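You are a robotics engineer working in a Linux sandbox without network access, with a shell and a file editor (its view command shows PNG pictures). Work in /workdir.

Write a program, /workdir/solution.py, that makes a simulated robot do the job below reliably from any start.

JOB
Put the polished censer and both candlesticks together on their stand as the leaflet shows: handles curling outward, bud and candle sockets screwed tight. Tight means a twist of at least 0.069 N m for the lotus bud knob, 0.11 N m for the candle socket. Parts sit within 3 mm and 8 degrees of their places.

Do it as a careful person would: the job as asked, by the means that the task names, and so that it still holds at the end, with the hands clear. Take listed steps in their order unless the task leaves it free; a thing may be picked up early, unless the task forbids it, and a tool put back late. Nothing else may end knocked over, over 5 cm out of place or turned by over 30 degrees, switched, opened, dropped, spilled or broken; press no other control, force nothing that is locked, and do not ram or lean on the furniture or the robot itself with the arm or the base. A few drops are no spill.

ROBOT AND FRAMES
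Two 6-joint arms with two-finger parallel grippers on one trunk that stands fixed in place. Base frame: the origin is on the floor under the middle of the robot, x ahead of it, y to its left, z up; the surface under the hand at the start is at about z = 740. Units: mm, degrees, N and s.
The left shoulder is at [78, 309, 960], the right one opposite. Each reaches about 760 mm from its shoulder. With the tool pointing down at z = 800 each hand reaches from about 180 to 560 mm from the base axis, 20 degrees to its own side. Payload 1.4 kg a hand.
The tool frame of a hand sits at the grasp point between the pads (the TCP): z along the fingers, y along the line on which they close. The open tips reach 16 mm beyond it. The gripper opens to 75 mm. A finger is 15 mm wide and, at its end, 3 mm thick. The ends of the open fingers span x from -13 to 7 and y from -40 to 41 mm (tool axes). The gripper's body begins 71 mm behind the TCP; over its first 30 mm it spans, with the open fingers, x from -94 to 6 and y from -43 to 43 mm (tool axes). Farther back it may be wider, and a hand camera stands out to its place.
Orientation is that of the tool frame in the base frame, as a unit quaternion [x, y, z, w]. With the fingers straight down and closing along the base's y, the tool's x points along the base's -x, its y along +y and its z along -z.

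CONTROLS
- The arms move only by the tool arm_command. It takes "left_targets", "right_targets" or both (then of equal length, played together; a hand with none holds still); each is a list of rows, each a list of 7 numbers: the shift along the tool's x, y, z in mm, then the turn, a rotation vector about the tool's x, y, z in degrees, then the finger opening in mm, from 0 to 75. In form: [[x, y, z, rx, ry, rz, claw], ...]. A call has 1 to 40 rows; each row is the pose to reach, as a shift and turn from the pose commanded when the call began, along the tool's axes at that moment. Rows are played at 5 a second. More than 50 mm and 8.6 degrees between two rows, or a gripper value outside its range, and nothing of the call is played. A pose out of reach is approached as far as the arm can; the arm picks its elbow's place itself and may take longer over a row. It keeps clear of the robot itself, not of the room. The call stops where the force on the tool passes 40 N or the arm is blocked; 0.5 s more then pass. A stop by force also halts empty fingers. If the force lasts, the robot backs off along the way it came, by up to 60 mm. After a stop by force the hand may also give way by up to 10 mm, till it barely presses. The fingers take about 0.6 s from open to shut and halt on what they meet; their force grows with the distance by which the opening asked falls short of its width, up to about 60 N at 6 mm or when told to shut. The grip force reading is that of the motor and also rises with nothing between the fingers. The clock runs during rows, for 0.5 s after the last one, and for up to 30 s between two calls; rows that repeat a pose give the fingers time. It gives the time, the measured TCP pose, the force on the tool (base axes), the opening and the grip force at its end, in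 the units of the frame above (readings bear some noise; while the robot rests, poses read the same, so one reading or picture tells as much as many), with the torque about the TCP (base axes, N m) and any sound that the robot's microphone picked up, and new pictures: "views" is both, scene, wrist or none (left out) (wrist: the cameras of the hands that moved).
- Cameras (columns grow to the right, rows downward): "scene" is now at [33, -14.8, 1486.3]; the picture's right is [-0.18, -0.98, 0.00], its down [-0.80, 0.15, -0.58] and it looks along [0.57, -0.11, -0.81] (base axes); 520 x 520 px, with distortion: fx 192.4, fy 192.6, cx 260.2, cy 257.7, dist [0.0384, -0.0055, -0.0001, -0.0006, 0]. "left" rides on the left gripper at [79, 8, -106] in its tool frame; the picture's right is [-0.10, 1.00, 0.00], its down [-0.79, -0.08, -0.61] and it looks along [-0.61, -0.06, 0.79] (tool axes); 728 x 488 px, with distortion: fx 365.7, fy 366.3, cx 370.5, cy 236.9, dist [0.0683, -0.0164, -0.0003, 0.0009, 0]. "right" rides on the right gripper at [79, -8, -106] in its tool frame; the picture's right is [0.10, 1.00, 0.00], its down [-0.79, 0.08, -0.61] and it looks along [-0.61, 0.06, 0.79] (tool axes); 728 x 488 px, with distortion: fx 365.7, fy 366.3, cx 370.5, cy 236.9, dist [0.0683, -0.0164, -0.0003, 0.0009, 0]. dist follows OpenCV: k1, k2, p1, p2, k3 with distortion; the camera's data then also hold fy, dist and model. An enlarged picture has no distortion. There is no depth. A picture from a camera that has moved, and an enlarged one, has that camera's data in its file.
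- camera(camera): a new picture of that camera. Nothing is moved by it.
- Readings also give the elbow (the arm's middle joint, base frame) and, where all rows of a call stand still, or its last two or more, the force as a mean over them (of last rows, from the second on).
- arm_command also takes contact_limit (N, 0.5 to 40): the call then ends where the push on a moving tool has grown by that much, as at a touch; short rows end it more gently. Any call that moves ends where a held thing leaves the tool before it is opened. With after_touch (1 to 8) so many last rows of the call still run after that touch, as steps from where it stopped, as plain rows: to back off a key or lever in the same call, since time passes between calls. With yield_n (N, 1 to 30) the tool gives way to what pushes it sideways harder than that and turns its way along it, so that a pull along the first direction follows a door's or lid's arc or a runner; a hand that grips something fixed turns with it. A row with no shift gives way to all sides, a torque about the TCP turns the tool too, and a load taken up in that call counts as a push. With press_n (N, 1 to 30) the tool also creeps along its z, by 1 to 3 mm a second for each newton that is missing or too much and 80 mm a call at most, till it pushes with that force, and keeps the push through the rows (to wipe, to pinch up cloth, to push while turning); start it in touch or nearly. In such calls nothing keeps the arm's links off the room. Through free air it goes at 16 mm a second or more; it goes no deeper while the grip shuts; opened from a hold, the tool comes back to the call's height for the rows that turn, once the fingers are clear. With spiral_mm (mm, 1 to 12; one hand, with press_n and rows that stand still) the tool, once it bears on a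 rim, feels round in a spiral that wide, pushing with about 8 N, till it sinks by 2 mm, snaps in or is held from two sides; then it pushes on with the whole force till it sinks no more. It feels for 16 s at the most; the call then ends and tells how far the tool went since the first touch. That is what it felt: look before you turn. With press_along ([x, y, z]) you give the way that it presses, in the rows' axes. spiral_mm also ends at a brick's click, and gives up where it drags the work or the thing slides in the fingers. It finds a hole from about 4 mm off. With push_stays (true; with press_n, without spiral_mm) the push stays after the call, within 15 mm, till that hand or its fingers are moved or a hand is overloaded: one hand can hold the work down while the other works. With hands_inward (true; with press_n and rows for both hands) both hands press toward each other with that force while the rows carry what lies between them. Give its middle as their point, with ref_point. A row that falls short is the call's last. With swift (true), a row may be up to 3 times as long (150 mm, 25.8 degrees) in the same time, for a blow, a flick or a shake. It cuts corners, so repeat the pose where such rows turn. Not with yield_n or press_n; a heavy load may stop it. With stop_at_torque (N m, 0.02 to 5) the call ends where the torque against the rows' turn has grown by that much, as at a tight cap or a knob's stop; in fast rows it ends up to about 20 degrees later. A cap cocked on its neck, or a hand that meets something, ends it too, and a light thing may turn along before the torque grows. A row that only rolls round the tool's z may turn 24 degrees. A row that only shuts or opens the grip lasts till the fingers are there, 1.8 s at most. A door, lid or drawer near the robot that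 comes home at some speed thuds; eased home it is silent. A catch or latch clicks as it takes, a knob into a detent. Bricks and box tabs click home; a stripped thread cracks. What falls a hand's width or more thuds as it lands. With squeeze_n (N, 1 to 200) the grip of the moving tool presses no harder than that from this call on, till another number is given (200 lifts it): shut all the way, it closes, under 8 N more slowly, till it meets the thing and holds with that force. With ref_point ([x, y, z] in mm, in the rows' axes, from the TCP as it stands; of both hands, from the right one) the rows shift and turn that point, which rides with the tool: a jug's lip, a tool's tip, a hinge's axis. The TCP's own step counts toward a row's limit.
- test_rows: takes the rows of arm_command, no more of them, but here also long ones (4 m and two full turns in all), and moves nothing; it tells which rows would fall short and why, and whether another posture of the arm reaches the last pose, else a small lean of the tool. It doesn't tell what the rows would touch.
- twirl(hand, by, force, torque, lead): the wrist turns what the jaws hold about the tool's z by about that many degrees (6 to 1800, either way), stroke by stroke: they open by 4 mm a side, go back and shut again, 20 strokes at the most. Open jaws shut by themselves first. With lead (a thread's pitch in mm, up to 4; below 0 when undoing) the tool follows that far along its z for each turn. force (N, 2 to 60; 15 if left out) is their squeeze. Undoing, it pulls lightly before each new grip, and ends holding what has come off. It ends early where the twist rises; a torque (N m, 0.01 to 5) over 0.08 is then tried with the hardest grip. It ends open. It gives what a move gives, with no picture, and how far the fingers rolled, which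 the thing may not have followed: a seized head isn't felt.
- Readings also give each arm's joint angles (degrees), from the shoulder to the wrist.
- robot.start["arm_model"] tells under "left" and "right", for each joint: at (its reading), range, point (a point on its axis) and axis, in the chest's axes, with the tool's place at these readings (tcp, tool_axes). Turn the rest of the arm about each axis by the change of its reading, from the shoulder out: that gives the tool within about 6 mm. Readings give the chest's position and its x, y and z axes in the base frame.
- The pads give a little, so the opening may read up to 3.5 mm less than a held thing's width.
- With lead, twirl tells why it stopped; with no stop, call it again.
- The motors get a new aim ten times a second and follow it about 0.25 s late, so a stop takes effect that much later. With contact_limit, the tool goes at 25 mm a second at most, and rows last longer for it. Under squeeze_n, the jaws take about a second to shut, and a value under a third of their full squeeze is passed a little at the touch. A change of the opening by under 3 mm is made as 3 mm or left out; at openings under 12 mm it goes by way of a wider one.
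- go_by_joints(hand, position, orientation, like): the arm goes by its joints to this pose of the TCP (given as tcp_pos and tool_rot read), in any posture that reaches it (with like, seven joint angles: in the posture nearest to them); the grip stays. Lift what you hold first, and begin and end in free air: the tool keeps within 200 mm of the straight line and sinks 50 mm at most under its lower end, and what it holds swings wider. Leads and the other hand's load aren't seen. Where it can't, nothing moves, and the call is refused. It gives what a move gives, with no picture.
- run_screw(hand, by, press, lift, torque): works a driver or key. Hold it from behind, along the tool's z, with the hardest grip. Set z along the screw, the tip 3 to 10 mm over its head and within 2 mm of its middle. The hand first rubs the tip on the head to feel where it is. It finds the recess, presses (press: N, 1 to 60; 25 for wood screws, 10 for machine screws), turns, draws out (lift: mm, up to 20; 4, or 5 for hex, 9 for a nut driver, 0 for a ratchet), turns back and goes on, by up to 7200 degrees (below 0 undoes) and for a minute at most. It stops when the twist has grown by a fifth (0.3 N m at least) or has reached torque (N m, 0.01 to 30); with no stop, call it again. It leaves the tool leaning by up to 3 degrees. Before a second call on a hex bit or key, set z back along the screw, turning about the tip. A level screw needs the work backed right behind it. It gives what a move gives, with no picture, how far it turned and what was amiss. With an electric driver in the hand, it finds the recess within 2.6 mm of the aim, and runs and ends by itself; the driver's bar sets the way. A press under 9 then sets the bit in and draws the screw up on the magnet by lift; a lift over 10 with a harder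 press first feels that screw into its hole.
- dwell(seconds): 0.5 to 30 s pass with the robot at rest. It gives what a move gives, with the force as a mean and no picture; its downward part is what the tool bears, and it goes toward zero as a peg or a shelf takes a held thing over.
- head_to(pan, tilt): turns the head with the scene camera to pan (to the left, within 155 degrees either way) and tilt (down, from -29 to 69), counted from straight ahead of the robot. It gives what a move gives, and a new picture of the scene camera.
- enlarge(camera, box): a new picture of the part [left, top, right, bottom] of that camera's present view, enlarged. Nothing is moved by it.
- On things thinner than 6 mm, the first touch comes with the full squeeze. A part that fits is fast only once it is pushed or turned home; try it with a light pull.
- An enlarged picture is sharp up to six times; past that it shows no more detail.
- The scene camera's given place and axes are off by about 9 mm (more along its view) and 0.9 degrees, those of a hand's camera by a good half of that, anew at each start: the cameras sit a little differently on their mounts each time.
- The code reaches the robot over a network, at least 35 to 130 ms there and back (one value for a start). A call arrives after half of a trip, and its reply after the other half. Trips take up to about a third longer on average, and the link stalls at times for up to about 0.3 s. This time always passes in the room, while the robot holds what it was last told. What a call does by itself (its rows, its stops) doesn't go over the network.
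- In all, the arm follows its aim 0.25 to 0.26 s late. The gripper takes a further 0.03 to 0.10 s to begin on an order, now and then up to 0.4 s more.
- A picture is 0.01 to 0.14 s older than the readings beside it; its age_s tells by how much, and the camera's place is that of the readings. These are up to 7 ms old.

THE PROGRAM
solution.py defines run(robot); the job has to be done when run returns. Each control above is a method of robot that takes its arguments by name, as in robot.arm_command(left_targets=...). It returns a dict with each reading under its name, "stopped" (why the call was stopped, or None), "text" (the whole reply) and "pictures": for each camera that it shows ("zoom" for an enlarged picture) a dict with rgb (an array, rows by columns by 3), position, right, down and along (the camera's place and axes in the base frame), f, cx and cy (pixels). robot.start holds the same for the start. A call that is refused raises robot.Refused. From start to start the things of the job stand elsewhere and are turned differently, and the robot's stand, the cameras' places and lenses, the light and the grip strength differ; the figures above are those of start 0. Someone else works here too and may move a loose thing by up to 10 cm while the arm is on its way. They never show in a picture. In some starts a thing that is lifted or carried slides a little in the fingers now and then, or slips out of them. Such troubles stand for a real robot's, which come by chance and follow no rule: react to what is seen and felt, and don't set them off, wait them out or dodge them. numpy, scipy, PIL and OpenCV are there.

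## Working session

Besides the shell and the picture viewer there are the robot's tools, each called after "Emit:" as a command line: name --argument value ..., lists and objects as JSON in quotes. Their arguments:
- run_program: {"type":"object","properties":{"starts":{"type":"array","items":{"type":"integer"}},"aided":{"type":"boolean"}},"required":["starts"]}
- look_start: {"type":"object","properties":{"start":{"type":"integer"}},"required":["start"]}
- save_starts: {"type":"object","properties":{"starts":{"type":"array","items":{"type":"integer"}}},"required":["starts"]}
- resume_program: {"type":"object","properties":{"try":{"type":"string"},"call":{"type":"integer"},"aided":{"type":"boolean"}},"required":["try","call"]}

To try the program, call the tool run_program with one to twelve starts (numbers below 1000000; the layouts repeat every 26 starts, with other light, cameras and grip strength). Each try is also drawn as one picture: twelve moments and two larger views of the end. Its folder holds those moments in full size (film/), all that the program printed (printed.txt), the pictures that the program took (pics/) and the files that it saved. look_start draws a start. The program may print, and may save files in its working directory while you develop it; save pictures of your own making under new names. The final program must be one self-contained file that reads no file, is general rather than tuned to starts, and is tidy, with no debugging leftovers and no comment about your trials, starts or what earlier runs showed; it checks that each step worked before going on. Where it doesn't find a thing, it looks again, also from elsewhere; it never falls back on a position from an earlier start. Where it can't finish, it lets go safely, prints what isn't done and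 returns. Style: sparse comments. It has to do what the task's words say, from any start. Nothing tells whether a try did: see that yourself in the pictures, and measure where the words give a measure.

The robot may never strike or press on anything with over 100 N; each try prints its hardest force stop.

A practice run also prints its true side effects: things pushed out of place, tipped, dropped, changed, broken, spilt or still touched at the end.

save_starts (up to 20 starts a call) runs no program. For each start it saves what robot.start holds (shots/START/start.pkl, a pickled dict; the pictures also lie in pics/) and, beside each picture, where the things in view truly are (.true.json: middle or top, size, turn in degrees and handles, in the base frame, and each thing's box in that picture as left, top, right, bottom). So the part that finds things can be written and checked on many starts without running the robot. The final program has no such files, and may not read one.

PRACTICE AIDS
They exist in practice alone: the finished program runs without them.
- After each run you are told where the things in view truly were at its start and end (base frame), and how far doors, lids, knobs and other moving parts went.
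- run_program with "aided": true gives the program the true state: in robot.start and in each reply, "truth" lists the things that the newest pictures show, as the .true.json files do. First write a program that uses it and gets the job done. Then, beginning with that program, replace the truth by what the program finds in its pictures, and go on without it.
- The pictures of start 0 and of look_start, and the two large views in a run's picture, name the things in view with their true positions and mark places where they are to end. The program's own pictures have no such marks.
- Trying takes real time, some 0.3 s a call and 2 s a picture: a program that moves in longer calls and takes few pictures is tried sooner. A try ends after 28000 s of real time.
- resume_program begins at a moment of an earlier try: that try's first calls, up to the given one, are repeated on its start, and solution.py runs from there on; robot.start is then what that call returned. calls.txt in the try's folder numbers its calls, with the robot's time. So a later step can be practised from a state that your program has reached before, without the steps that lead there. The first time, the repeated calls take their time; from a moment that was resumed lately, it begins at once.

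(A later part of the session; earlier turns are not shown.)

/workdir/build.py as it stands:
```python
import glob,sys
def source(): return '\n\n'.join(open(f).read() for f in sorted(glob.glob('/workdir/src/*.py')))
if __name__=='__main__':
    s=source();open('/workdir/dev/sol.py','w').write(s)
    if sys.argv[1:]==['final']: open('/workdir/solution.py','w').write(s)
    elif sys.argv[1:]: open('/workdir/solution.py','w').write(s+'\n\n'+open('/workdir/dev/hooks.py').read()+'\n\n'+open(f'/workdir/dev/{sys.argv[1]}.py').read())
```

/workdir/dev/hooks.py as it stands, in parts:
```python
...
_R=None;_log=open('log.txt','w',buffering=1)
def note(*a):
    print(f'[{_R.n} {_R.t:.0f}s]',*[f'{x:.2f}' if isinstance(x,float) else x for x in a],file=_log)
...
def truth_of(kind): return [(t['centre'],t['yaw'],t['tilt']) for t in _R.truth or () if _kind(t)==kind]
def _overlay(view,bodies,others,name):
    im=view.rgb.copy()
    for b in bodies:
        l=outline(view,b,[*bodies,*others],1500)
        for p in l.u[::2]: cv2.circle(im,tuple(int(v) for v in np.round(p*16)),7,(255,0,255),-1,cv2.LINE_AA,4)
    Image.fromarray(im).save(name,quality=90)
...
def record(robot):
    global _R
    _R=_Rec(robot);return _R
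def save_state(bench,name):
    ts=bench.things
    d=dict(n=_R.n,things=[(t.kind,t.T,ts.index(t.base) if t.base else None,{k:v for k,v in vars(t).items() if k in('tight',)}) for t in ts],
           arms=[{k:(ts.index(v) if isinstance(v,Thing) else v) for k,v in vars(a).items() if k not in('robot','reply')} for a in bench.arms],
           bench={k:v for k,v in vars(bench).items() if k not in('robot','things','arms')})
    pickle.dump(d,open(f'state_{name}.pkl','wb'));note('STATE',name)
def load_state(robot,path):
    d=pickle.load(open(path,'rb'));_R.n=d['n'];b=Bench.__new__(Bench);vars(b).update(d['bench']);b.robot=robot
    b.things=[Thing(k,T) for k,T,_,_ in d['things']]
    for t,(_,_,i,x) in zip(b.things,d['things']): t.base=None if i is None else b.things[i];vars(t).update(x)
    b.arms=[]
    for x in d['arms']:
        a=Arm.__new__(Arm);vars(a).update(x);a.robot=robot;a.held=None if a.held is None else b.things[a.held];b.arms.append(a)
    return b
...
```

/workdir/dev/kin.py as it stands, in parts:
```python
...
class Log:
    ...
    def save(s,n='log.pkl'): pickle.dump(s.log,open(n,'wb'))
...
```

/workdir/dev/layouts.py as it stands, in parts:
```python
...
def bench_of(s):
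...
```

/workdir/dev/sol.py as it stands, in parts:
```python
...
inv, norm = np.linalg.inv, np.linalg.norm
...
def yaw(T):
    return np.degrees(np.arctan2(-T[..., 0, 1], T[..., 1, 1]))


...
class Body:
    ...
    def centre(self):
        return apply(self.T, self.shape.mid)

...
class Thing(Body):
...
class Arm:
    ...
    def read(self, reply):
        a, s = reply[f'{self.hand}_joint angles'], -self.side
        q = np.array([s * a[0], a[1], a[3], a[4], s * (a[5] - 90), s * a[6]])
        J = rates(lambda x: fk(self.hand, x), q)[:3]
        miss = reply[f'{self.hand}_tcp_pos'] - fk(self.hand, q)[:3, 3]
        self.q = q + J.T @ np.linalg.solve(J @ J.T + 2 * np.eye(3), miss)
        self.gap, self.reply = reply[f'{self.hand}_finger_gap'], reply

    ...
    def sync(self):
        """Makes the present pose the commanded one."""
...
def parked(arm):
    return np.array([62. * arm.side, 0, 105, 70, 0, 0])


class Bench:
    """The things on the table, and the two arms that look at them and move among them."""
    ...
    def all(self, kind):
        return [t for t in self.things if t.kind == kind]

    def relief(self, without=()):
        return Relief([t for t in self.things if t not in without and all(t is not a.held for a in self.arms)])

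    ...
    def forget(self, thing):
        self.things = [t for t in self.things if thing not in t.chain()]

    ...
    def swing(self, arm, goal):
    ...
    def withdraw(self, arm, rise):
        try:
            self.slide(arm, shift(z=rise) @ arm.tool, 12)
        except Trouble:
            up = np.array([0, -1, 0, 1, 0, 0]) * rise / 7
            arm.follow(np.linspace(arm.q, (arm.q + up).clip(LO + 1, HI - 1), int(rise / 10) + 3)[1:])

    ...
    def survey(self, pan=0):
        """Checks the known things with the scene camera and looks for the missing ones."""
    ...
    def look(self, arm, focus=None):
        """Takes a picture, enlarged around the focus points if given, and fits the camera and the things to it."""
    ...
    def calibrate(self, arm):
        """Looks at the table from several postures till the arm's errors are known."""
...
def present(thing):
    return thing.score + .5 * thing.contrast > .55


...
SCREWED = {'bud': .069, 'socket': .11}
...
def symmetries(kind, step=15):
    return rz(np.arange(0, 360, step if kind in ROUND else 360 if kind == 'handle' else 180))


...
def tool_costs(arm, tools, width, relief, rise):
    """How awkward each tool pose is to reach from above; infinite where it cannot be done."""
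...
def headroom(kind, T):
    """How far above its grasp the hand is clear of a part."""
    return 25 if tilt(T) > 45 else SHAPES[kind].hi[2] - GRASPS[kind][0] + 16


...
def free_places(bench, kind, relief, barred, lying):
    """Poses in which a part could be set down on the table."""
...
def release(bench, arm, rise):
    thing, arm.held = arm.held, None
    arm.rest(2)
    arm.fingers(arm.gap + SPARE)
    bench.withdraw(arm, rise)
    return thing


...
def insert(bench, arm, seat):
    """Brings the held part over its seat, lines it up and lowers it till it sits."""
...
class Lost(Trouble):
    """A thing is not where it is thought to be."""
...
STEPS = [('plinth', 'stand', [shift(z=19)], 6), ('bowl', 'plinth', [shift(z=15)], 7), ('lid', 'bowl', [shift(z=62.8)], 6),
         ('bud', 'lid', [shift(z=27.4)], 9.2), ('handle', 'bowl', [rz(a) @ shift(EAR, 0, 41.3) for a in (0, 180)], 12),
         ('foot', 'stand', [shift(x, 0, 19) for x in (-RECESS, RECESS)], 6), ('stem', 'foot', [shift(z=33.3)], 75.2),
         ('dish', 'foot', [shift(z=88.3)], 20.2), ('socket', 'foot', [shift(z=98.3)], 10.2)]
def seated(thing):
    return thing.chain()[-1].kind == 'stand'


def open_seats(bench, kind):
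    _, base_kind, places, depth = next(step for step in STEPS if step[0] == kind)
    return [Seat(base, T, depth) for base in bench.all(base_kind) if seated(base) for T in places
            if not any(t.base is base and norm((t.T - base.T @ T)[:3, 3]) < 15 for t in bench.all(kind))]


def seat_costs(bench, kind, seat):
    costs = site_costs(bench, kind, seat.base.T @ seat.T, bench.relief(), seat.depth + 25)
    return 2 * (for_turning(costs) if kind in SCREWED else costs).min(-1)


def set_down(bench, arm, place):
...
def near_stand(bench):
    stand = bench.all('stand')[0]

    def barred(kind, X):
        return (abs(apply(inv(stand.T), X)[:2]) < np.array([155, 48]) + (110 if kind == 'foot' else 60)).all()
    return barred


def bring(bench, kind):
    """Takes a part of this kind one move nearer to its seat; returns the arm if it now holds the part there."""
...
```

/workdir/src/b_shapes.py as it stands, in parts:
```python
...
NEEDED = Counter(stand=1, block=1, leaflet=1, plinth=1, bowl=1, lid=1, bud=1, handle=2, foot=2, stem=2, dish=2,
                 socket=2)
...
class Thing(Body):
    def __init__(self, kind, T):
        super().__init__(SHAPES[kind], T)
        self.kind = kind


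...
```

```bash
cd /workdir; cat > src/h_run.py <<'EOF'
# ---------------------------------------------------------------- the job

def unfinished(bench):
    """The kinds of part that are not yet in place, in the leaflet's order."""
    return [kind for kind, *_ in STEPS
            if sum(seated(t) and (kind not in SCREWED or t.tight) for t in bench.all(kind)) < NEEDED[kind]]


def fit_part(bench, kind):
    arm = bring(bench, kind)
    if arm:
        thing = release(bench, arm, headroom(kind, np.eye(4)))
        if not (bench.look(arm).trusted and present(thing)):
            raise Lost(f'the {kind} does not sit on its place')
        note('DONE', kind, thing.score, thing.centre, truth_of(kind))


def let_go(bench, arm):
    """Sets down what the hand holds, opens it and raises it."""
    if arm.held and arm.gap > 2:
        bench.withdraw(arm, 30)
        kind = arm.held.kind
        for place in free_places(bench, kind, bench.relief(), near_stand(bench), False):
            if tool_costs(arm, place @ symmetries(kind) @ inv(arm.grip), arm.gap, bench.relief(), 25).min() < 5:
                return set_down(bench, arm, place)
    if arm.held:
        bench.forget(arm.held)
    release(bench, arm, 40)


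def assemble(bench, last=None):
    troubles = 0
    while unfinished(bench) and unfinished(bench)[0] != last and troubles < 6:
        try:
            fit_part(bench, unfinished(bench)[0])
        except Trouble as why:
            print(why)
            note('TROUBLE', why)
            troubles += 1
            for arm in bench.arms:
                if arm.opening == 0:
                    let_go(bench, arm)
            bench.survey()
EOF
python - <<'EOF'
import re
s=open('/workdir/src/b_shapes.py').read()
s=s.replace("        self.kind = kind\n","        self.kind, self.tight = kind, False\n")
open('/workdir/src/b_shapes.py','w').write(s)
s=open('/workdir/dev/hooks.py').read()
s+='''
_survey=Bench.survey
def _survey2(self,*a,**k):
    before=list(self.things);v=_survey(self,*a,**k);_overlay(v,self.things,[],f's{_R.n:04d}.jpg')
    note('survey gone',[(t.kind,round(t.score,2),round(t.contrast,2)) for t in before if t not in self.things],'new',[t.kind[:4] for t in self.things if t not in before],'missing',list((NEEDED-Counter(t.kind for t in self.things)).elements()))
    return v
Bench.survey=_survey2
'''
open('/workdir/dev/hooks.py','w').write(s)
EOF
cat > dev/x1.py <<'EOF'
def run(robot):
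    robot=record(robot);B=Bench(robot)
    for a in B.arms: B.swing(a,parked(a));a.sync()
    v=B.survey()
    for a in B.arms: B.calibrate(a);note(a.hand,a.errors)
    save_state(B,'cal')
    S=list(STEPS)
    STEPS[:]=[s for s in S if s[0] not in('bud','socket')]
    for kind,nxt in zip([s[0] for s in STEPS],[s[0] for s in STEPS[1:]]+[None]):
        assemble(B,nxt)
        save_state(B,kind)
        if kind in unfinished(B): STEPS[:]=[s for s in STEPS if s[0]!=kind];note('GAVE UP',kind)
EOF
python build.py x1
```

```text
(no output)
```

Emit:
run_program --starts '[9,14]' --aided true

```text
start 9: the program ran to its end; ended at 635 s after 490 calls; force stops 0; side effects: none; picture: runs/025_start9/film.png
truly, at the start (base frame, mm): altar stand middle [406.0, 67.0, 752.0], turned -80.0 degrees; censer plinth middle [584.0, 146.0, 751.0], turned 170.0 degrees; censer bowl middle [325.0, -369.0, 774.0], turned 82.0 degrees; censer lid middle [417.0, -223.0, 758.0], turned -113.0 degrees; censer handle middle [549.0, 364.0, 779.0], turned -1.0 degrees; candlestick foot middle [309.0, 387.0, 794.0], turned -98.0 degrees; candlestick stem middle [408.0, 423.0, 767.0], turned 60.0 degrees; wax dish middle [407.0, 345.0, 746.0], turned -121.0 degrees; censer handle middle [548.0, 308.0, 779.0], turned -1.0 degrees; candlestick foot middle [508.0, -301.0, 794.0], turned -130.0 degrees; candlestick stem middle [681.0, -209.0, 767.0], turned -177.0 degrees; wax dish middle [585.0, -142.0, 746.0], turned -176.0 degrees; lotus bud knob middle [570.0, 63.0, 750.0], turned 43.0 degrees; candle socket middle [288.0, 170.0, 751.0], turned 17.0 degrees; candle socket middle [273.0, -95.0, 751.0], turned -135.0 degrees; handle block middle [539.0, 337.0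, 751.0], turned -91.0 degrees
truly, at the end (base frame, mm): altar stand middle [406.0, 67.0, 752.0], turned -80.0 degrees; censer plinth middle [406.0, 68.0, 769.0], turned 100.0 degrees; censer bowl middle [406.0, 68.0, 807.0], turned 100.0 degrees; censer lid middle [406.0, 68.0, 854.0], turned -87.0 degrees; censer handle middle [549.0, 364.0, 779.0], turned -1.0 degrees; candlestick foot middle [388.0, 180.0, 812.0], turned -133.0 degrees; candlestick stem middle [388.0, 181.0, 819.0], turned 24.0 degrees; wax dish middle [388.0, 180.0, 853.0], turned -141.0 degrees; censer handle middle [416.0, 15.0, 843.0], turned -78.0 degrees; candlestick foot middle [425.0, -46.0, 812.0], turned -89.0 degrees; candlestick stem middle [425.0, -45.0, 819.0], turned -140.0 degrees; wax dish middle [424.0, -46.0, 853.0], turned -151.0 degrees; lotus bud knob middle [570.0, 63.0, 750.0], turned 43.0 degrees; candle socket middle [288.0, 170.0, 751.0], turned 17.0 degrees; candle socket middle [273.0, -95.0, 751.0], turned -135.0 degrees; censer leaflet middle [765.0, 134.0, 873.0], turned -87.0 degrees
the plinth is not between the fingers
the handle is out of reach
the handle is out of reach
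the handle is out of reach
the handle is out of reach
the handle is out of reach
the handle is out of reach

start 14: the program ran to its end; ended at 556 s after 457 calls; force stops 0; side effects: none; picture: runs/025_start14/film.png
truly, at the start (base frame, mm): altar stand middle [435.0, 0.0, 752.0], turned -90.0 degrees; censer plinth middle [315.0, 187.0, 751.0], turned -118.0 degrees; censer bowl middle [319.0, -317.0, 774.0], turned 103.0 degrees; censer lid middle [309.0, -20.0, 758.0], turned 90.0 degrees; censer handle middle [476.0, 372.0, 779.0], turned 3.0 degrees; candlestick foot middle [568.0, 75.0, 794.0], turned -42.0 degrees; candlestick stem middle [343.0, 403.0, 767.0], turned -77.0 degrees; wax dish middle [583.0, 345.0, 746.0], turned -66.0 degrees; censer handle middle [479.0, 316.0, 779.0], turned 3.0 degrees; candlestick foot middle [492.0, -247.0, 794.0], turned -56.0 degrees; candlestick stem middle [534.0, -65.0, 767.0], turned -85.0 degrees; wax dish middle [569.0, -147.0, 746.0], turned -91.0 degrees; lotus bud knob middle [426.0, -342.0, 750.0], turned -39.0 degrees; candle socket middle [393.0, 245.0, 751.0], turned 142.0 degrees; candle socket middle [688.0, -282.0, 751.0], turned -168.0 degrees; handle block middle [468.0, 344.0, 751.0], turned -87.0 degrees
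truly, at the end (base frame, mm): altar stand middle [435.0, 0.0, 752.0], turned -90.0 degrees; censer plinth middle [435.0, 0.0, 769.0], turned -90.0 degrees; censer bowl middle [435.0, 0.0, 807.0], turned 90.0 degrees; censer lid middle [436.0, 0.0, 854.0], turned 75.0 degrees; censer handle middle [476.0, 372.0, 779.0], turned 3.0 degrees; candlestick foot middle [435.0, 115.0, 812.0], turned -57.0 degrees; candlestick stem middle [434.0, 115.0, 819.0], turned -107.0 degrees; wax dish middle [434.0, 115.0, 853.0], turned -138.0 degrees; censer handle middle [479.0, 316.0, 779.0], turned 3.0 degrees; candlestick foot middle [436.0, -115.0, 812.0], turned -41.0 degrees; candlestick stem middle [436.0, -115.0, 819.0], turned -115.0 degrees; wax dish middle [436.0, -115.0, 853.0], turned -76.0 degrees; lotus bud knob middle [426.0, -342.0, 750.0], turned -39.0 degrees; candle socket middle [393.0, 245.0, 751.0], turned 142.0 degrees; candle socket middle [688.0, -282.0, 751.0], turned -168.0 degrees; handle block middle [468.0, 344.0, 751.0], turned -87.0 degrees
the handle is out of reach
the handle is out of reach
the handle is out of reach
the handle is out of reach
the handle is out of reach
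the handle is out of reach
the foot is not where it was
```

```bash
cd /workdir; grep -v " look \| held " runs/025_start9/log.txt | cut -c1-170 | head -150
```

```text
[13 9s] survey gone [] new ['leaf', 'bloc', 'stan', 'hand', 'hand', 'stem', 'plin', 'dish', 'bud', 'foot', 'stem', 'lid', 'dish', 'bowl', 'foot', 'sock', 'sock'] missing 
[22 28s] left [ 0.34  0.35  0.3   2.49  2.06  0.56 -7.28 10.76  4.37  0.22  0.12  0.09  0.46 -0.3   0.08 -0.    0.1   0.33]
[32 47s] right [  0.66   0.64   0.17  -0.21   1.1    0.57 -17.53   2.4    2.99  -0.25  -0.72   0.15   0.54   0.23   0.34   0.06   0.13  -0.15]
[32 47s] STATE cal
[32 47s] bring plinth left 0.74 [565.27 152.04 750.94] None
[44 68s] picked plinth [-0.43 -0.3  -0.87  0.41  0.57 -0.01] 51.10 48
[44 68s] TROUBLE the plinth is not between the fingers
[57 79s] survey gone [] new [] missing []
[57 79s] bring plinth left 0.72 [564.84 152.59 750.97] None
[67 96s] picked plinth [ 0.31  0.13  0.87  0.46  0.16 -0.09] 47.60 48
[73 104s] over [ 2.25 -0.32  7.42 -0.17 -0.3  -0.15]
[85 118s] over [ 1.87 -4.14  8.61 -1.11 -0.23 -0.48]
[88 120s] over [ 3.65 -2.52  8.48 -0.61 -0.59 -0.32]
[88 120s] trimmed [0.   1.23 0.   0.06 0.01 0.  ]
[89 123s] entry [-0.95  0.63 -5.19  0.32  0.85 -0.3 ]
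[90 123s] entry [-0.54  0.36 -4.63  0.23  0.87 -0.28]
[93 127s] seated [-0.37 -0.34 -0.72  0.09  0.32  0.07]
[97 131s] DONE plinth 0.78 [387.55  74.52 770.1 ] [([407.0, 68.0, 769.0], 100.0, 0)]
[97 131s] STATE plinth
[97 131s] bring bowl right 0.42 [ 307.88 -363.19  774.39] None
[106 148s] picked bowl [ 0.8  -0.09  1.31  0.27  0.55  0.38] 53.00 54
[112 157s] over [-1.72  1.65  6.65 -0.18  0.41 -0.31]
[122 168s] over [ 3.25  1.68  6.87 -0.26 -0.6  -0.12]
[132 180s] over [ 1.04  2.03  6.17 -0.11 -0.04 -0.11]
[136 185s] trimmed [0.   0.74 0.   0.01 0.07 0.  ]
[137 187s] entry [-1.82 -0.87 -5.03 -1.23  0.63 -0.06]
[138 187s] entry [-0.4  -0.88 -4.12 -1.07  0.43 -0.17]
[141 191s] seated [ 0.11 -0.8  -0.62 -0.28 -0.06  0.09]
[145 196s] DONE bowl 0.62 [388.06  74.16 808.01] [([406.0, 68.0, 807.0], 100.0, 0)]
[145 196s] STATE bowl
[145 196s] bring lid right 0.26 [ 399.92 -216.91  758.23] None
[153 208s] picked lid [ 1.48  0.53  1.18  0.16 -0.57  0.26] 54.60 56
[159 217s] over [-0.2  -0.67  5.59  0.17  0.16 -0.03]
[163 221s] over [ 0.63  1.02  6.15  0.68 -0.07  0.03]
[163 221s] trimmed [ 0.    0.73  0.   -0.07  0.05  0.  ]
[164 223s] entry [-0.92 -1.14 -4.72 -0.3   0.72 -0.01]
[165 223s] entry [-1.08 -0.73 -4.26 -0.08  0.72  0.2 ]
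[168 227s] seated [-0.37  0.28  0.78  0.25  0.18  0.13]
[172 232s] DONE lid 0.62 [388.44  74.55 854.81] [([406.0, 68.0, 854.0], -87.0, 0)]
[172 232s] STATE lid
[172 232s] bring handle left 0.29 [530.73 316.88 778.88] None
[181 250s] picked handle [-0.07 -0.63 -0.1   0.12  0.43  1.13] 5.50 6
[187 260s] over [ 0.23 -1.45  6.79  0.34 -0.01 -0.56]
[195 269s] over [ 2.37 -0.84  7.31  0.39 -0.45 -0.54]
[196 271s] trimmed [ 0.    1.    0.   -0.03 -0.02  0.  ]
[197 272s] entry [-0.58 -0.49 -5.52  0.83  0.94 -0.47]
[198 272s] entry [-0.09 -1.06 -5.1   0.77  0.87 -0.71]
[201 277s] seated [ 0.77 -1.04 -1.35  0.11  0.04  0.03]
[205 282s] DONE handle 0.56 [396.41  22.94 844.15] [([549.0, 364.0, 779.0], -1.0, 0), ([416.0, 15.0, 843.0], -78.0, 0)]
[205 282s] TROUBLE the handle is out of reach
[215 289s] survey gone [] new [] missing []
[215 289s] TROUBLE the handle is out of reach
[224 292s] survey gone [] new [] missing []
[224 292s] TROUBLE the handle is out of reach
[233 296s] survey gone [] new [] missing []
[233 296s] TROUBLE the handle is out of reach
[242 299s] survey gone [] new [] missing []
[242 299s] TROUBLE the handle is out of reach
[251 302s] survey gone [] new [] missing []
[251 302s] TROUBLE the handle is out of reach
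[260 305s] survey gone [] new [] missing []
[260 305s] STATE handle
[260 305s] GAVE UP handle
[260 305s] bring foot left 0.02 [291.22 394.69 794.41] None
[269 321s] picked foot [ 0.36  0.7   0.12  0.02  0.41 -0.1 ] 5.10 6
[275 328s] over [ 2.23  0.08  7.18 -0.09 -0.59 -0.23]
[283 337s] over [ 3.3  -3.47  7.64 -0.87 -0.86 -0.35]
[286 340s] over [ 4.25 -1.54  7.69 -0.42 -1.03 -0.25]
[286 340s] trimmed [ 0.    1.37  0.   -0.01  0.04  0.  ]
[287 342s] entry [-1.7   0.87 -5.02  0.31  0.76 -0.26]
[288 342s] entry [-0.78  0.26 -4.54 -0.01  0.57 -0.3 ]
[291 346s] seated [ 0.75 -1.52  0.55 -0.07  0.16 -0.53]
[295 352s] DONE foot 0.65 [369.96 187.66 813.89] [([388.0, 180.0, 812.0], -133.0, 0), ([508.0, -301.0, 794.0], -130.0, 0)]
[295 352s] bring foot right 0.04 [ 491.71 -295.32  794.47] None
[305 370s] picked foot [ 0.51  0.69  0.07 -0.36  0.45 -0.04] 5.10 6
[311 378s] over [ 0.09  0.74  6.88 -0.15  0.1  -0.25]
[326 396s] over [ 3.33  2.69  7.62  0.27 -0.63 -0.24]
[335 408s] trimmed [0.   1.03 0.   0.07 0.05 0.  ]
[336 409s] entry [-1.28 -0.62 -3.77 -0.87  0.51 -0.18]
[337 409s] entry [-0.49 -1.02 -3.21 -0.73  0.3  -0.3 ]
[340 414s] seated [ 0.09 -1.19  0.42 -0.3   0.02  0.1 ]
[344 419s] DONE foot 0.75 [407.78 -39.19 813.23] [([388.0, 180.0, 812.0], -133.0, 0), ([425.0, -46.0, 812.0], -90.0, 0)]
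[344 419s] STATE foot
[344 419s] bring stem left 0.02 [389.95 431.67 767.59] None
[356 440s] picked stem [ 0.44  0.25 -0.52  0.25  0.6   0.28] 23.00 24
[362 449s] over [ 1.58 -0.03  6.07 -0.06  0.01 -0.07]
[372 461s] trimmed [ 0.    1.11  0.    0.04 -0.05  0.  ]
[373 463s] entry [-1.28  0.73 -5.47 -0.04  2.04  0.1 ]
[374 463s] entry [-1.51 -0.63 -5.2  -0.02  2.09 -0.07]
[377 473s] seated [-0.26  0.07 -0.49  0.06  0.66 -0.07]
[381 477s] DONE stem 0.62 [370.57 187.86 820.56] [([388.0, 181.0, 819.0], 24.0, 0), ([681.0, -209.0, 767.0], -177.0, 0)]
[381 477s] bring stem right 3.18 [ 665.04 -203.34  767.6 ] None
[395 500s] picked stem [-0.27  0.04 -0.95 -0.2  -0.17  0.06] 23.00 24
[401 508s] over [-2.08 -0.3   3.21 -0.36  0.7   0.19]
[414 524s] over [ 0.02  1.56  5.16 -0.03 -0.02  0.16]
[415 526s] trimmed [ 0.    0.71  0.   -0.05  0.06  0.  ]
[416 527s] entry [-1.68 -0.26 -4.74 -0.95  0.94  0.02]
[417 527s] entry [-0.84 -0.31 -4.55 -0.88  0.79  0.03]
[420 537s] seated [-0.23  0.58  0.33  0.03  0.07 -0.15]
[424 541s] DONE stem 0.77 [407.57 -38.84 820.65] [([388.0, 181.0, 819.0], 24.0, 0), ([425.0, -46.0, 819.0], -140.0, 0)]
[424 541s] STATE stem
[424 541s] bring dish left 0.02 [389.77 353.75 746.57] None
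[437 563s] picked dish [ 0.04  0.09  0.06 -0.19  0.47 -0.05] 55.00 56
[443 571s] over [ 1.98  0.86  5.84  0.19 -0.09 -0.1 ]
[450 579s] over [ 1.21 -1.5   6.45 -0.48  0.15 -0.19]
[451 581s] trimmed [ 0.    1.15  0.   -0.02 -0.04  0.  ]
[452 582s] entry [-1.37  0.42 -5.05  0.22  1.97 -0.15]
[453 582s] entry [-1.08 -0.48 -4.63  0.27  2.03 -0.11]
[456 588s] seated [ 0.06 -0.93 -0.51  0.02  0.54 -0.17]
[460 592s] DONE dish 0.77 [370.75 187.61 855.29] [([388.0, 180.0, 853.0], -141.0, 0), ([585.0, -142.0, 746.0], -176.0, 0)]
[460 592s] bring dish right 0.60 [ 569.32 -135.16  746.43] None
[470 610s] picked dish [ 0.93  0.64  1.   -0.26 -0.23  0.06] 53.80 56
[476 618s] over [-0.99  0.41  5.51 -0.03  0.41  0.22]
[478 620s] over [ 0.41  0.38  6.09  0.07 -0.09  0.11]
[481 624s] trimmed [ 0.    0.82  0.    0.02 -0.02  0.  ]
[482 626s] entry [-0.86 -0.95 -4.99 -0.76  0.95  0.06]
[483 626s] entry [-0.5  -0.38 -4.6  -0.72  0.94  0.11]
[486 631s] seated [-0.97  0.53  0.12 -0.03  0.09  0.06]
[490 635s] DONE dish 0.75 [407.04 -38.63 854.69] [([388.0, 180.0, 853.0], -141.0, 0), ([424.0, -46.0, 853.0], -151.0, 0)]
[490 635s] STATE dish
```

View /workdir/runs/025_start9/film.png

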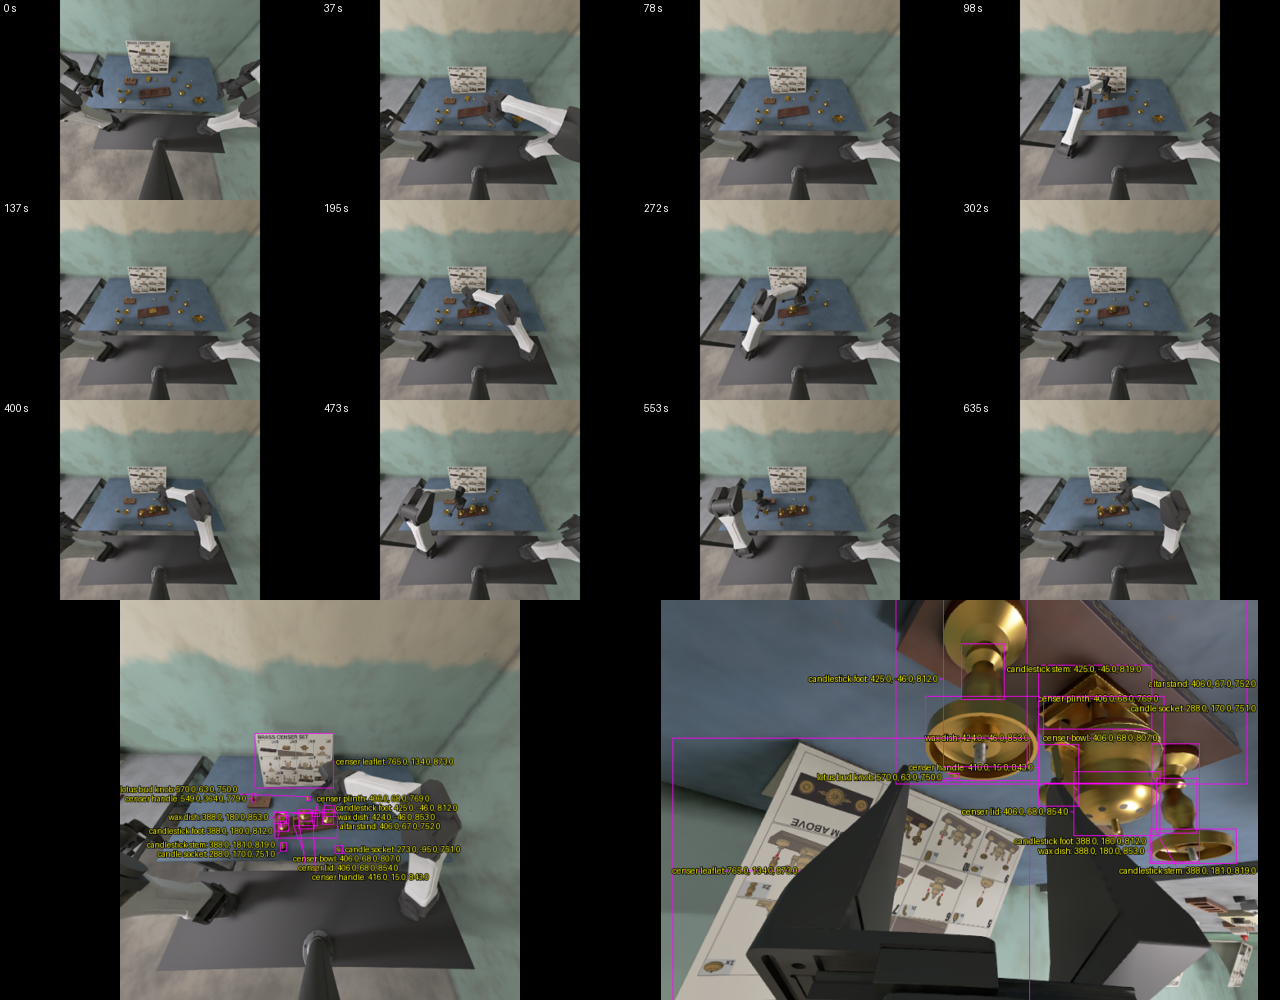

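```bash
cd /workdir; sed -n '1,3p;170,175p' runs/025_start9/calls.txt | cut -c1-160; cat > dev/x2.py <<'EOF'
def run(robot):
    robot=record(robot);B=load_state(robot,'/workdir/runs/025_start9/state_lid.pkl')
    arm=None
    for i in range(4):
        try:
            arm=bring(B,'bud')
        except Trouble as why:
            note('TROUBLE',why)
            for a in B.arms:
                if a.opening==0: let_go(B,a)
            B.survey()
        note(truth_of('bud'))
        if arm: break
    save_state(B,'budin')
EOF
python build.py x2
```

```text
1 3.2 s arm_command
2 4.0 s go_by_joints
3 7.2 s arm_command
170 229.9 s arm_command
171 231.9 s arm_command
172 232.0 s camera
173 238.8 s arm_command
174 242.8 s arm_command
175 242.9 s camera
```

Emit:
resume_program --try "runs/025_start9" --call 172 --aided true

```text
start 9: the program ran to its end; ended at 359 s after 68 calls; force stops 0; side effects: none; picture: runs/026_start9/film.png
truly, at the start (base frame, mm): altar stand middle [406.0, 67.0, 752.0], turned -80.0 degrees; censer plinth middle [584.0, 146.0, 751.0], turned 170.0 degrees; censer bowl middle [325.0, -369.0, 774.0], turned 82.0 degrees; censer lid middle [417.0, -223.0, 758.0], turned -113.0 degrees; censer handle middle [549.0, 364.0, 779.0], turned -1.0 degrees; candlestick foot middle [309.0, 387.0, 794.0], turned -98.0 degrees; candlestick stem middle [408.0, 423.0, 767.0], turned 60.0 degrees; wax dish middle [407.0, 345.0, 746.0], turned -121.0 degrees; censer handle middle [548.0, 308.0, 779.0], turned -1.0 degrees; candlestick foot middle [508.0, -301.0, 794.0], turned -130.0 degrees; candlestick stem middle [681.0, -209.0, 767.0], turned -177.0 degrees; wax dish middle [585.0, -142.0, 746.0], turned -176.0 degrees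; lotus bud knob middle [570.0, 63.0, 750.0], turned 43.0 degrees; candle socket middle [288.0, 170.0, 751.0], turned 17.0 degrees; candle socket middle [273.0, -95.0, 751.0], turned -135.0 degrees; handle block middle [539.0, 337.0, 751.0], turned -91.0 degrees
truly, at the end (base frame, mm): altar stand middle [406.0, 67.0, 752.0], turned -80.0 degrees; censer plinth middle [406.0, 67.0, 769.0], turned 100.0 degrees; censer bowl middle [406.0, 68.0, 807.0], turned 100.0 degrees; censer lid middle [406.0, 68.0, 854.0], turned -87.0 degrees; censer handle middle [549.0, 364.0, 779.0], turned -1.0 degrees; candlestick foot middle [309.0, 387.0, 794.0], turned -98.0 degrees; candlestick stem middle [408.0, 423.0, 767.0], turned 60.0 degrees; wax dish middle [407.0, 345.0, 746.0], turned -121.0 degrees; censer handle middle [548.0, 308.0, 779.0], turned -1.0 degrees; candlestick foot middle [508.0, -301.0, 794.0], turned -130.0 degrees; candlestick stem middle [681.0, -209.0, 767.0], turned -177.0 degrees; wax dish middle [585.0, -142.0, 746.0], turned -176.0 degrees; lotus bud knob middle [567.0, 64.0, 749.0], turned -164.0 degrees; candle socket middle [288.0, 170.0, 751.0], turned 17.0 degrees; candle socket middle [273.0, -95.0, 751.0], turned -135.0 degrees
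```

```bash
cd /workdir; cat runs/026_start9/log.txt | cut -c1-200
```

```text
[172 0s] bring bud left 21.21 [554.21  69.42 750.22] [254.75 510.   750.  ]
[176 255s] look left False d [-0.9 -0.   0.5 -0.1  0.2 -0.1] stan0.42/0.4 bud0.29/0.4
[176 255s] TROUBLE the bud is not where it was
[187 268s] survey gone [] new [] missing []
[187 268s] [([570.0, 63.0, 750.0], 43.0, 90)]
[187 268s] bring bud left 21.88 [553.55  69.46 750.21] [307.62 526.79 750.  ]
[190 287s] look left True d [ 0.6  0.1  0.4  0.   0.  -0. ] stan0.47/0.5 bud0.37/0.5
[192 288s] look left True d [ 0.4 -0.3 -0.1  0.  -0.   0. ] stan0.59/1.0 bud0.57/0.8
[197 294s] look left True d [ 0.1  0.2 -0.1  0.  -0.   0. ] stan0.68/1.0 bud0.63/0.8
[198 296s] picked bud [-1.15  1.55 -0.3   0.56  0.99 -0.58] 19.90 20
[200 298s] look left True d [ 0.1  0.1  0.7  0.1 -0.  -0.1] stan0.49/0.9
[200 298s] held bud 0.56/0.7 seen 250 gap 19.9 d [ 0.45 -0.1  -1.15  0.02 -0.16 -0.03]
[200 298s] TROUBLE the bud cannot be set down as it is held
[215 321s] survey gone [] new ['bud'] missing []
[215 321s] [([567.0, 64.0, 749.0], -164.0, 113)]
[215 321s] bring bud left 19.80 [547.93  69.58 750.  ] [270.   494.75 750.  ]
[218 340s] look left True d [-0.1 -0.2  0.1 -0.1  0.  -0. ] stan0.44/0.7 bud0.34/0.6
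[220 341s] look left True d [-0.2 -0.2 -0.1  0.  -0.1  0. ] stan0.60/1.0 bud0.30/0.4
[220 341s] TROUBLE the bud is not where it was
[231 354s] survey gone [('lid', np.float64(0.2), np.float64(0.39))] new [] missing ['lid']
[231 354s] [([567.0, 64.0, 749.0], -164.0, 113)]
[231 354s] TROUBLE no bud is to be seen
[240 358s] survey gone [] new [] missing ['lid']
[240 358s] [([567.0, 64.0, 749.0], -164.0, 113)]
[240 358s] STATE budin
```

```bash
cd /workdir; cat dev/dbg.py; ls runs/026_start9 runs/026_start9/pics | head -70 | tr '\n' ' '; python - <<'EOF'
from PIL import Image
ims=[Image.open(f'/workdir/runs/026_start9/o{n:04d}.jpg') for n in (176,197,200,220)]
W=Image.new('RGB',(1456,976))
for i,im in enumerate(ims): W.paste(im,((i%2)*728,(i//2)*488))
W.save('/workdir/v/a.png')
EOF
```

```text
import pickle,time,numpy as np,cv2
from PIL import Image
np.set_printoptions(precision=2,suppress=True,linewidth=170)
def overlay(S,view,bodies,others=(),scale=1):
    im=cv2.resize(view.rgb,None,fx=scale,fy=scale,interpolation=cv2.INTER_CUBIC)
    for b in bodies:
        l=S['outline'](view,b,[*bodies,*others],3000)
        for p,s in zip(l.u,l.rim): cv2.circle(im,tuple(int(v) for v in np.round(((p+.5)*scale-.5)*16)),9,(255,0,255) if s else (0,255,255),-1,cv2.LINE_AA,4)
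    return im
def tile(ims,out='/workdir/v/a.png',cols=3,scale=1):
    ims=[cv2.resize(i,None,fx=scale,fy=scale,interpolation=cv2.INTER_AREA) for i in ims]
    h=max(i.shape[0] for i in ims);w=max(i.shape[1] for i in ims);M=np.zeros((h*((len(ims)+cols-1)//cols),w*cols,3),np.uint8)
    for k,i in enumerate(ims): M[k//cols*h:k//cols*h+i.shape[0],k%cols*w:k%cols*w+i.shape[1]]=i
    Image.fromarray(M).save(out)
def kind_of(t): return {'knob':'bud'}.get(t['name'].split()[-1],t['name'].split()[-1])
runs/026_start9: calls.txt film film.png log.txt o0176.jpg o0190.jpg o0192.jpg o0197.jpg o0200.jpg o0218.jpg o0220.jpg pics plays.pkl printed.txt s0187.jpg s0215.jpg s0231.jpg s0240.jpg solution.py state_budin.pkl  runs/026_start9/pics: 202_right.json 202_right.png 207_left.json 207_left.png 211_scene.json 211_scene.png 212_zoom.json 212_zoom.png 213_zoom.json 213_zoom.png 214_zoom.json 214_zoom.png 215_zoom.json 215_zoom.png 216_zoom.json 216_zoom.png 217_zoom.json 217_zoom.png 218_zoom.json 218_zoom.png 219_zoom.json 219_zoom.png 223_left.json 223_left.png 225_left.json 225_left.png 230_left.json 230_left.png 233_left.json 233_left.png 242_scene.json 242_scene.png 243_zoom.json 243_zoom.png 244_zoom.json 244_zoom.png 245_zoom.json 245_zoom.png 246_zoom.json 246_zoom.png 247_zoom.json 247_zoom.png 248_zoom.json 248_zoom.png 249_zoom.json 249_zoom.png 250_zoom.json 
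```

View /workdir/v/a.png

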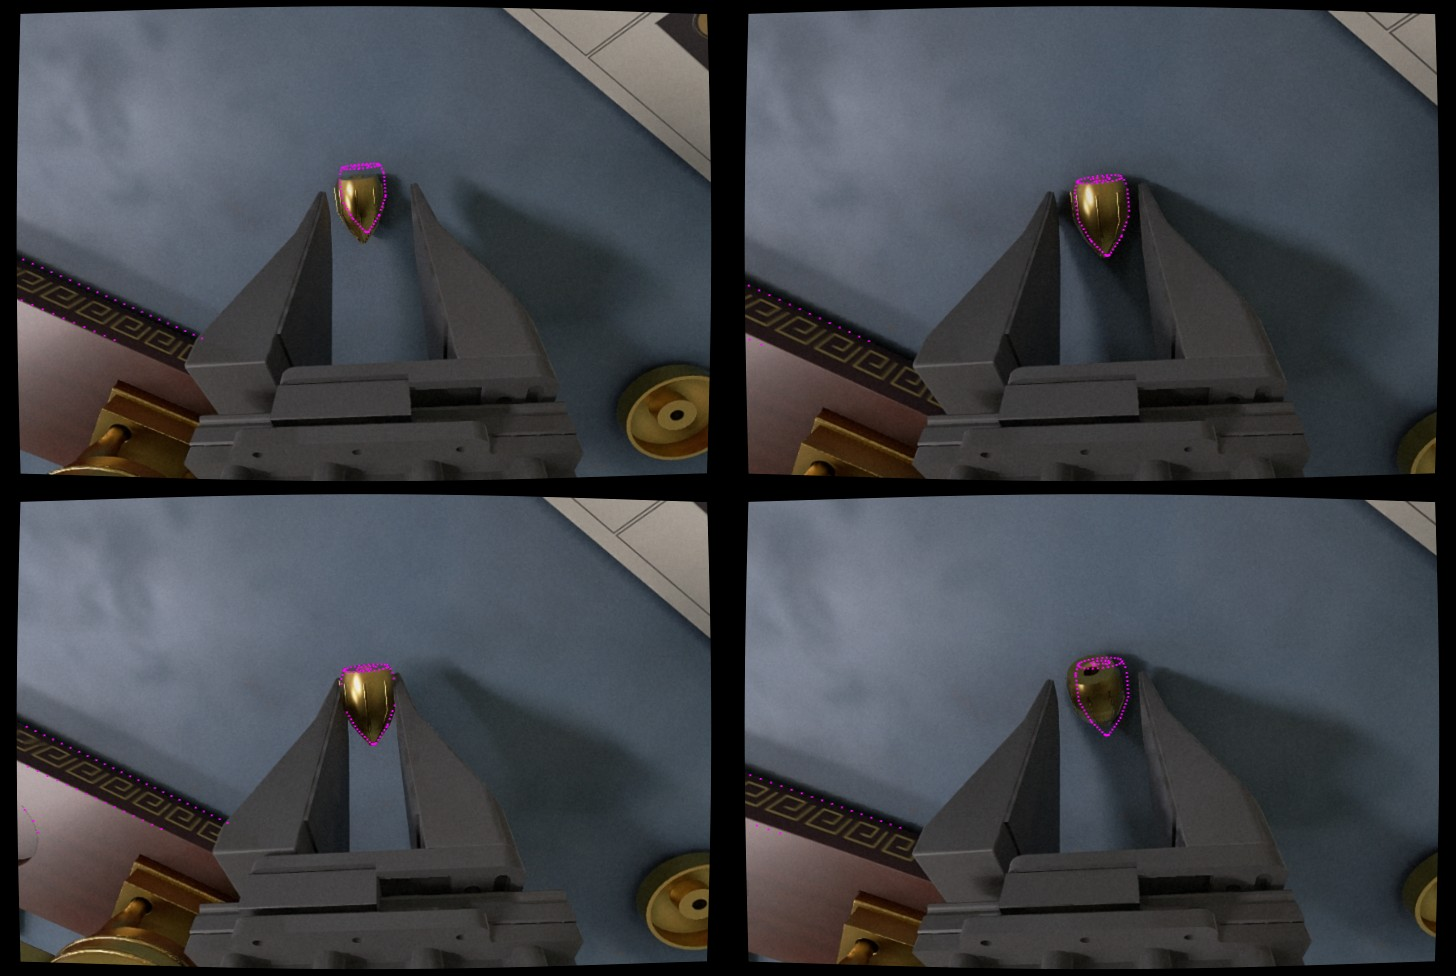

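```bash
cd /workdir; cat dev/layouts.py; cat > dev/t_seats.py <<'EOF'
import sys;sys.path.insert(0,'/workdir/dev')
from layouts import *
for s in range(16):
    B=bench_of(s);st=B.all('stand')[0]
    B.things=[t for t in B.things if t.kind in('stand','leaflet','block')]
    out=[]
    for kind,*_ in STEPS:
        row=[]
        for seat in open_seats(B,kind):
            c=seat_costs(B,kind,seat)/2
            if kind=='handle':
                c=c.reshape(2,2,-1).min(2);row.append('('+' '.join('-' if np.isinf(x) else f'{x:.0f}' for x in c.ravel())+')')
            else: row.append('%s%.1f'%('LR'[c.min(1).argmin()],c.min()))
            t=Thing(kind,seat.base.T@seat.T);t.base=seat.base;B.things.append(t)
        out.append(kind[:2]+' '+','.join(row))
    print(s,st.centre[:2].round(),round(float(yaw(st.T))),' '.join(out))
EOF
OPENBLAS_NUM_THREADS=1 python dev/t_seats.py
```

```text
from sol import *
from dbg import *
import types,glob,json
def bench_of(s):
    st=pickle.load(open(f'/workdir/shots/{s}/start.pkl','rb'));B=Bench(types.SimpleNamespace(start=st))
    tr=[]
    for f in sorted(glob.glob(f'/workdir/shots/{s}/pics/*.true.json')):
        d=json.load(open(f));d=d if isinstance(d,list) else d.get('things',d)
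        for t in d:
            if not any(t['name']==u['name'] and norm(np.subtract(t['centre'],u['centre']))<3 for u in tr): tr.append(t)
    for t in tr:
        k=kind_of(t)
        if k not in SHAPES: continue
        R=rz(t['yaw'])
        if k in('bud','socket'): R=rz(t['yaw']+180)@FALLEN[k][0]
        T=shift(*t['centre'])@R@shift(*-SHAPES[k].mid)
        B.things.append(Thing(k,resting(k,T,750 if k=='handle' else TABLE)))
    return B
if __name__=='__main__':
  for s in range(16):
    B=bench_of(s);st=B.all('stand')[0];msg=''
    for t in B.things:
        if t.kind in GRASPS:
            c=site_costs(B,t.kind,t.T,B.relief([t])).min()
            if c>5: msg+=f' {t.kind}{t.centre[:2].round()}:{c:.0f}'
    print(s,'stand',st.centre[:2],round(yaw(st.T)),'missing',list((NEEDED-Counter(t.kind for t in B.things)).elements()),msg)
0 [634. -49.] -97 pl R1.8 bo R1.3 li R1.3 bu R2.0 ha (- - - -),(- - - -) fo L1.2,R0.6 st L1.7,R0.9 di L1.7,R0.8 so L2.1,R1.1
1 [442.  82.] -89 pl L0.1 bo L0.0 li L0.0 bu L0.0 ha (0 - - 1),(2 0 - -) fo L0.1,R0.1 st L0.0,R0.1 di L0.0,R0.0 so L0.0,R0.1
2 [455.  53.] -92 pl L0.1 bo L0.0 li L0.0 bu L0.1 ha (1 - - 1),(2 0 - -) fo L0.1,R0.1 st L0.0,R0.0 di L0.0,R0.0 so L0.0,R0.1
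3 [ 561. -100.] 74 pl R0.5 bo R0.3 li R0.4 bu R0.6 ha (- - - -),(- - 6 1) fo R0.1,L0.9 st R0.1,L1.2 di R0.1,R1.2 so R0.1,L1.5
4 [409. -18.] -85 pl R0.1 bo R0.0 li R0.0 bu R0.1 ha (0 - 2 0),(- 0 0 -) fo L0.0,R0.1 st L0.0,R0.0 di L0.0,R0.0 so L0.0,R0.0
5 [ 611. -115.] 85 pl R0.7 bo R0.6 li R0.7 bu R1.1 ha (- - - -),(- - - -) fo R0.2,L1.3 st R0.5,L1.8 di R0.5,L1.7 so R0.7,R2.3
6 [434. 163.] -90 pl L0.0 bo L0.0 li L0.0 bu L0.0 ha (0 - - 1),(1 1 - -) fo L0.1,L0.1 st L0.0,L0.0 di L0.1,L0.0 so L0.0,L0.1
7 [458. -95.] -135 pl R0.0 bo R0.0 li R0.0 bu R0.1 ha (- - - 0),(- - 0 -) fo L0.6,R0.1 st L0.8,R0.0 di R0.6,R0.0 so L1.0,R0.0
8 [426.   5.] -90 pl L0.1 bo R0.0 li R0.0 bu L0.1 ha (1 - 6 0),(5 0 2 -) fo L0.0,R0.0 st L0.0,R0.0 di L0.0,R0.0 so L0.0,R0.0
9 [406.  67.] -80 pl L0.2 bo L0.0 li L0.0 bu L0.0 ha (0 - 4 0),(7 0 - -) fo L0.1,R0.1 st L0.0,R0.0 di L0.0,R0.0 so L0.0,R0.0
10 [412. -43.] -88 pl R0.1 bo R0.0 li R0.0 bu R0.0 ha (- - 2 0),(- 0 0 -) fo L0.0,R0.0 st L0.0,R0.0 di L0.0,R0.0 so L0.0,R0.0
11 [424.  -4.] -90 pl R0.1 bo L0.0 li L0.0 bu R0.1 ha (1 - 5 0),(6 0 1 -) fo L0.0,R0.0 st L0.0,R0.0 di L0.0,R0.0 so L0.0,R0.0
12 [526.   2.] 179 pl L0.5 bo L0.4 li R0.4 bu L0.7 ha (- 0 - 0),(- - - -) fo R4.3,L0.1 st Linf,R0.0 di R2.1,R0.0 so Linf,R0.1
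13 [527. -19.] 68 pl L0.4 bo R0.4 li R0.4 bu R0.7 ha (- - - -),(- - - 0) fo R0.1,L0.4 st R0.0,L0.6 di R0.0,L0.8 so R0.1,L0.7
14 [435.   0.] -90 pl L0.1 bo R0.0 li R0.0 bu R0.1 ha (1 - 5 0),(5 0 1 -) fo L0.1,R0.1 st L0.0,R0.0 di L0.0,R0.0 so L0.0,R0.0
15 [468.  29.] -51 pl L0.0 bo L0.1 li L0.1 bu L0.1 ha (1 - - -),(- 0 - -) fo L0.1,R0.2 st L0.0,R0.4 di L0.0,R0.7 so L0.0,R0.5
```

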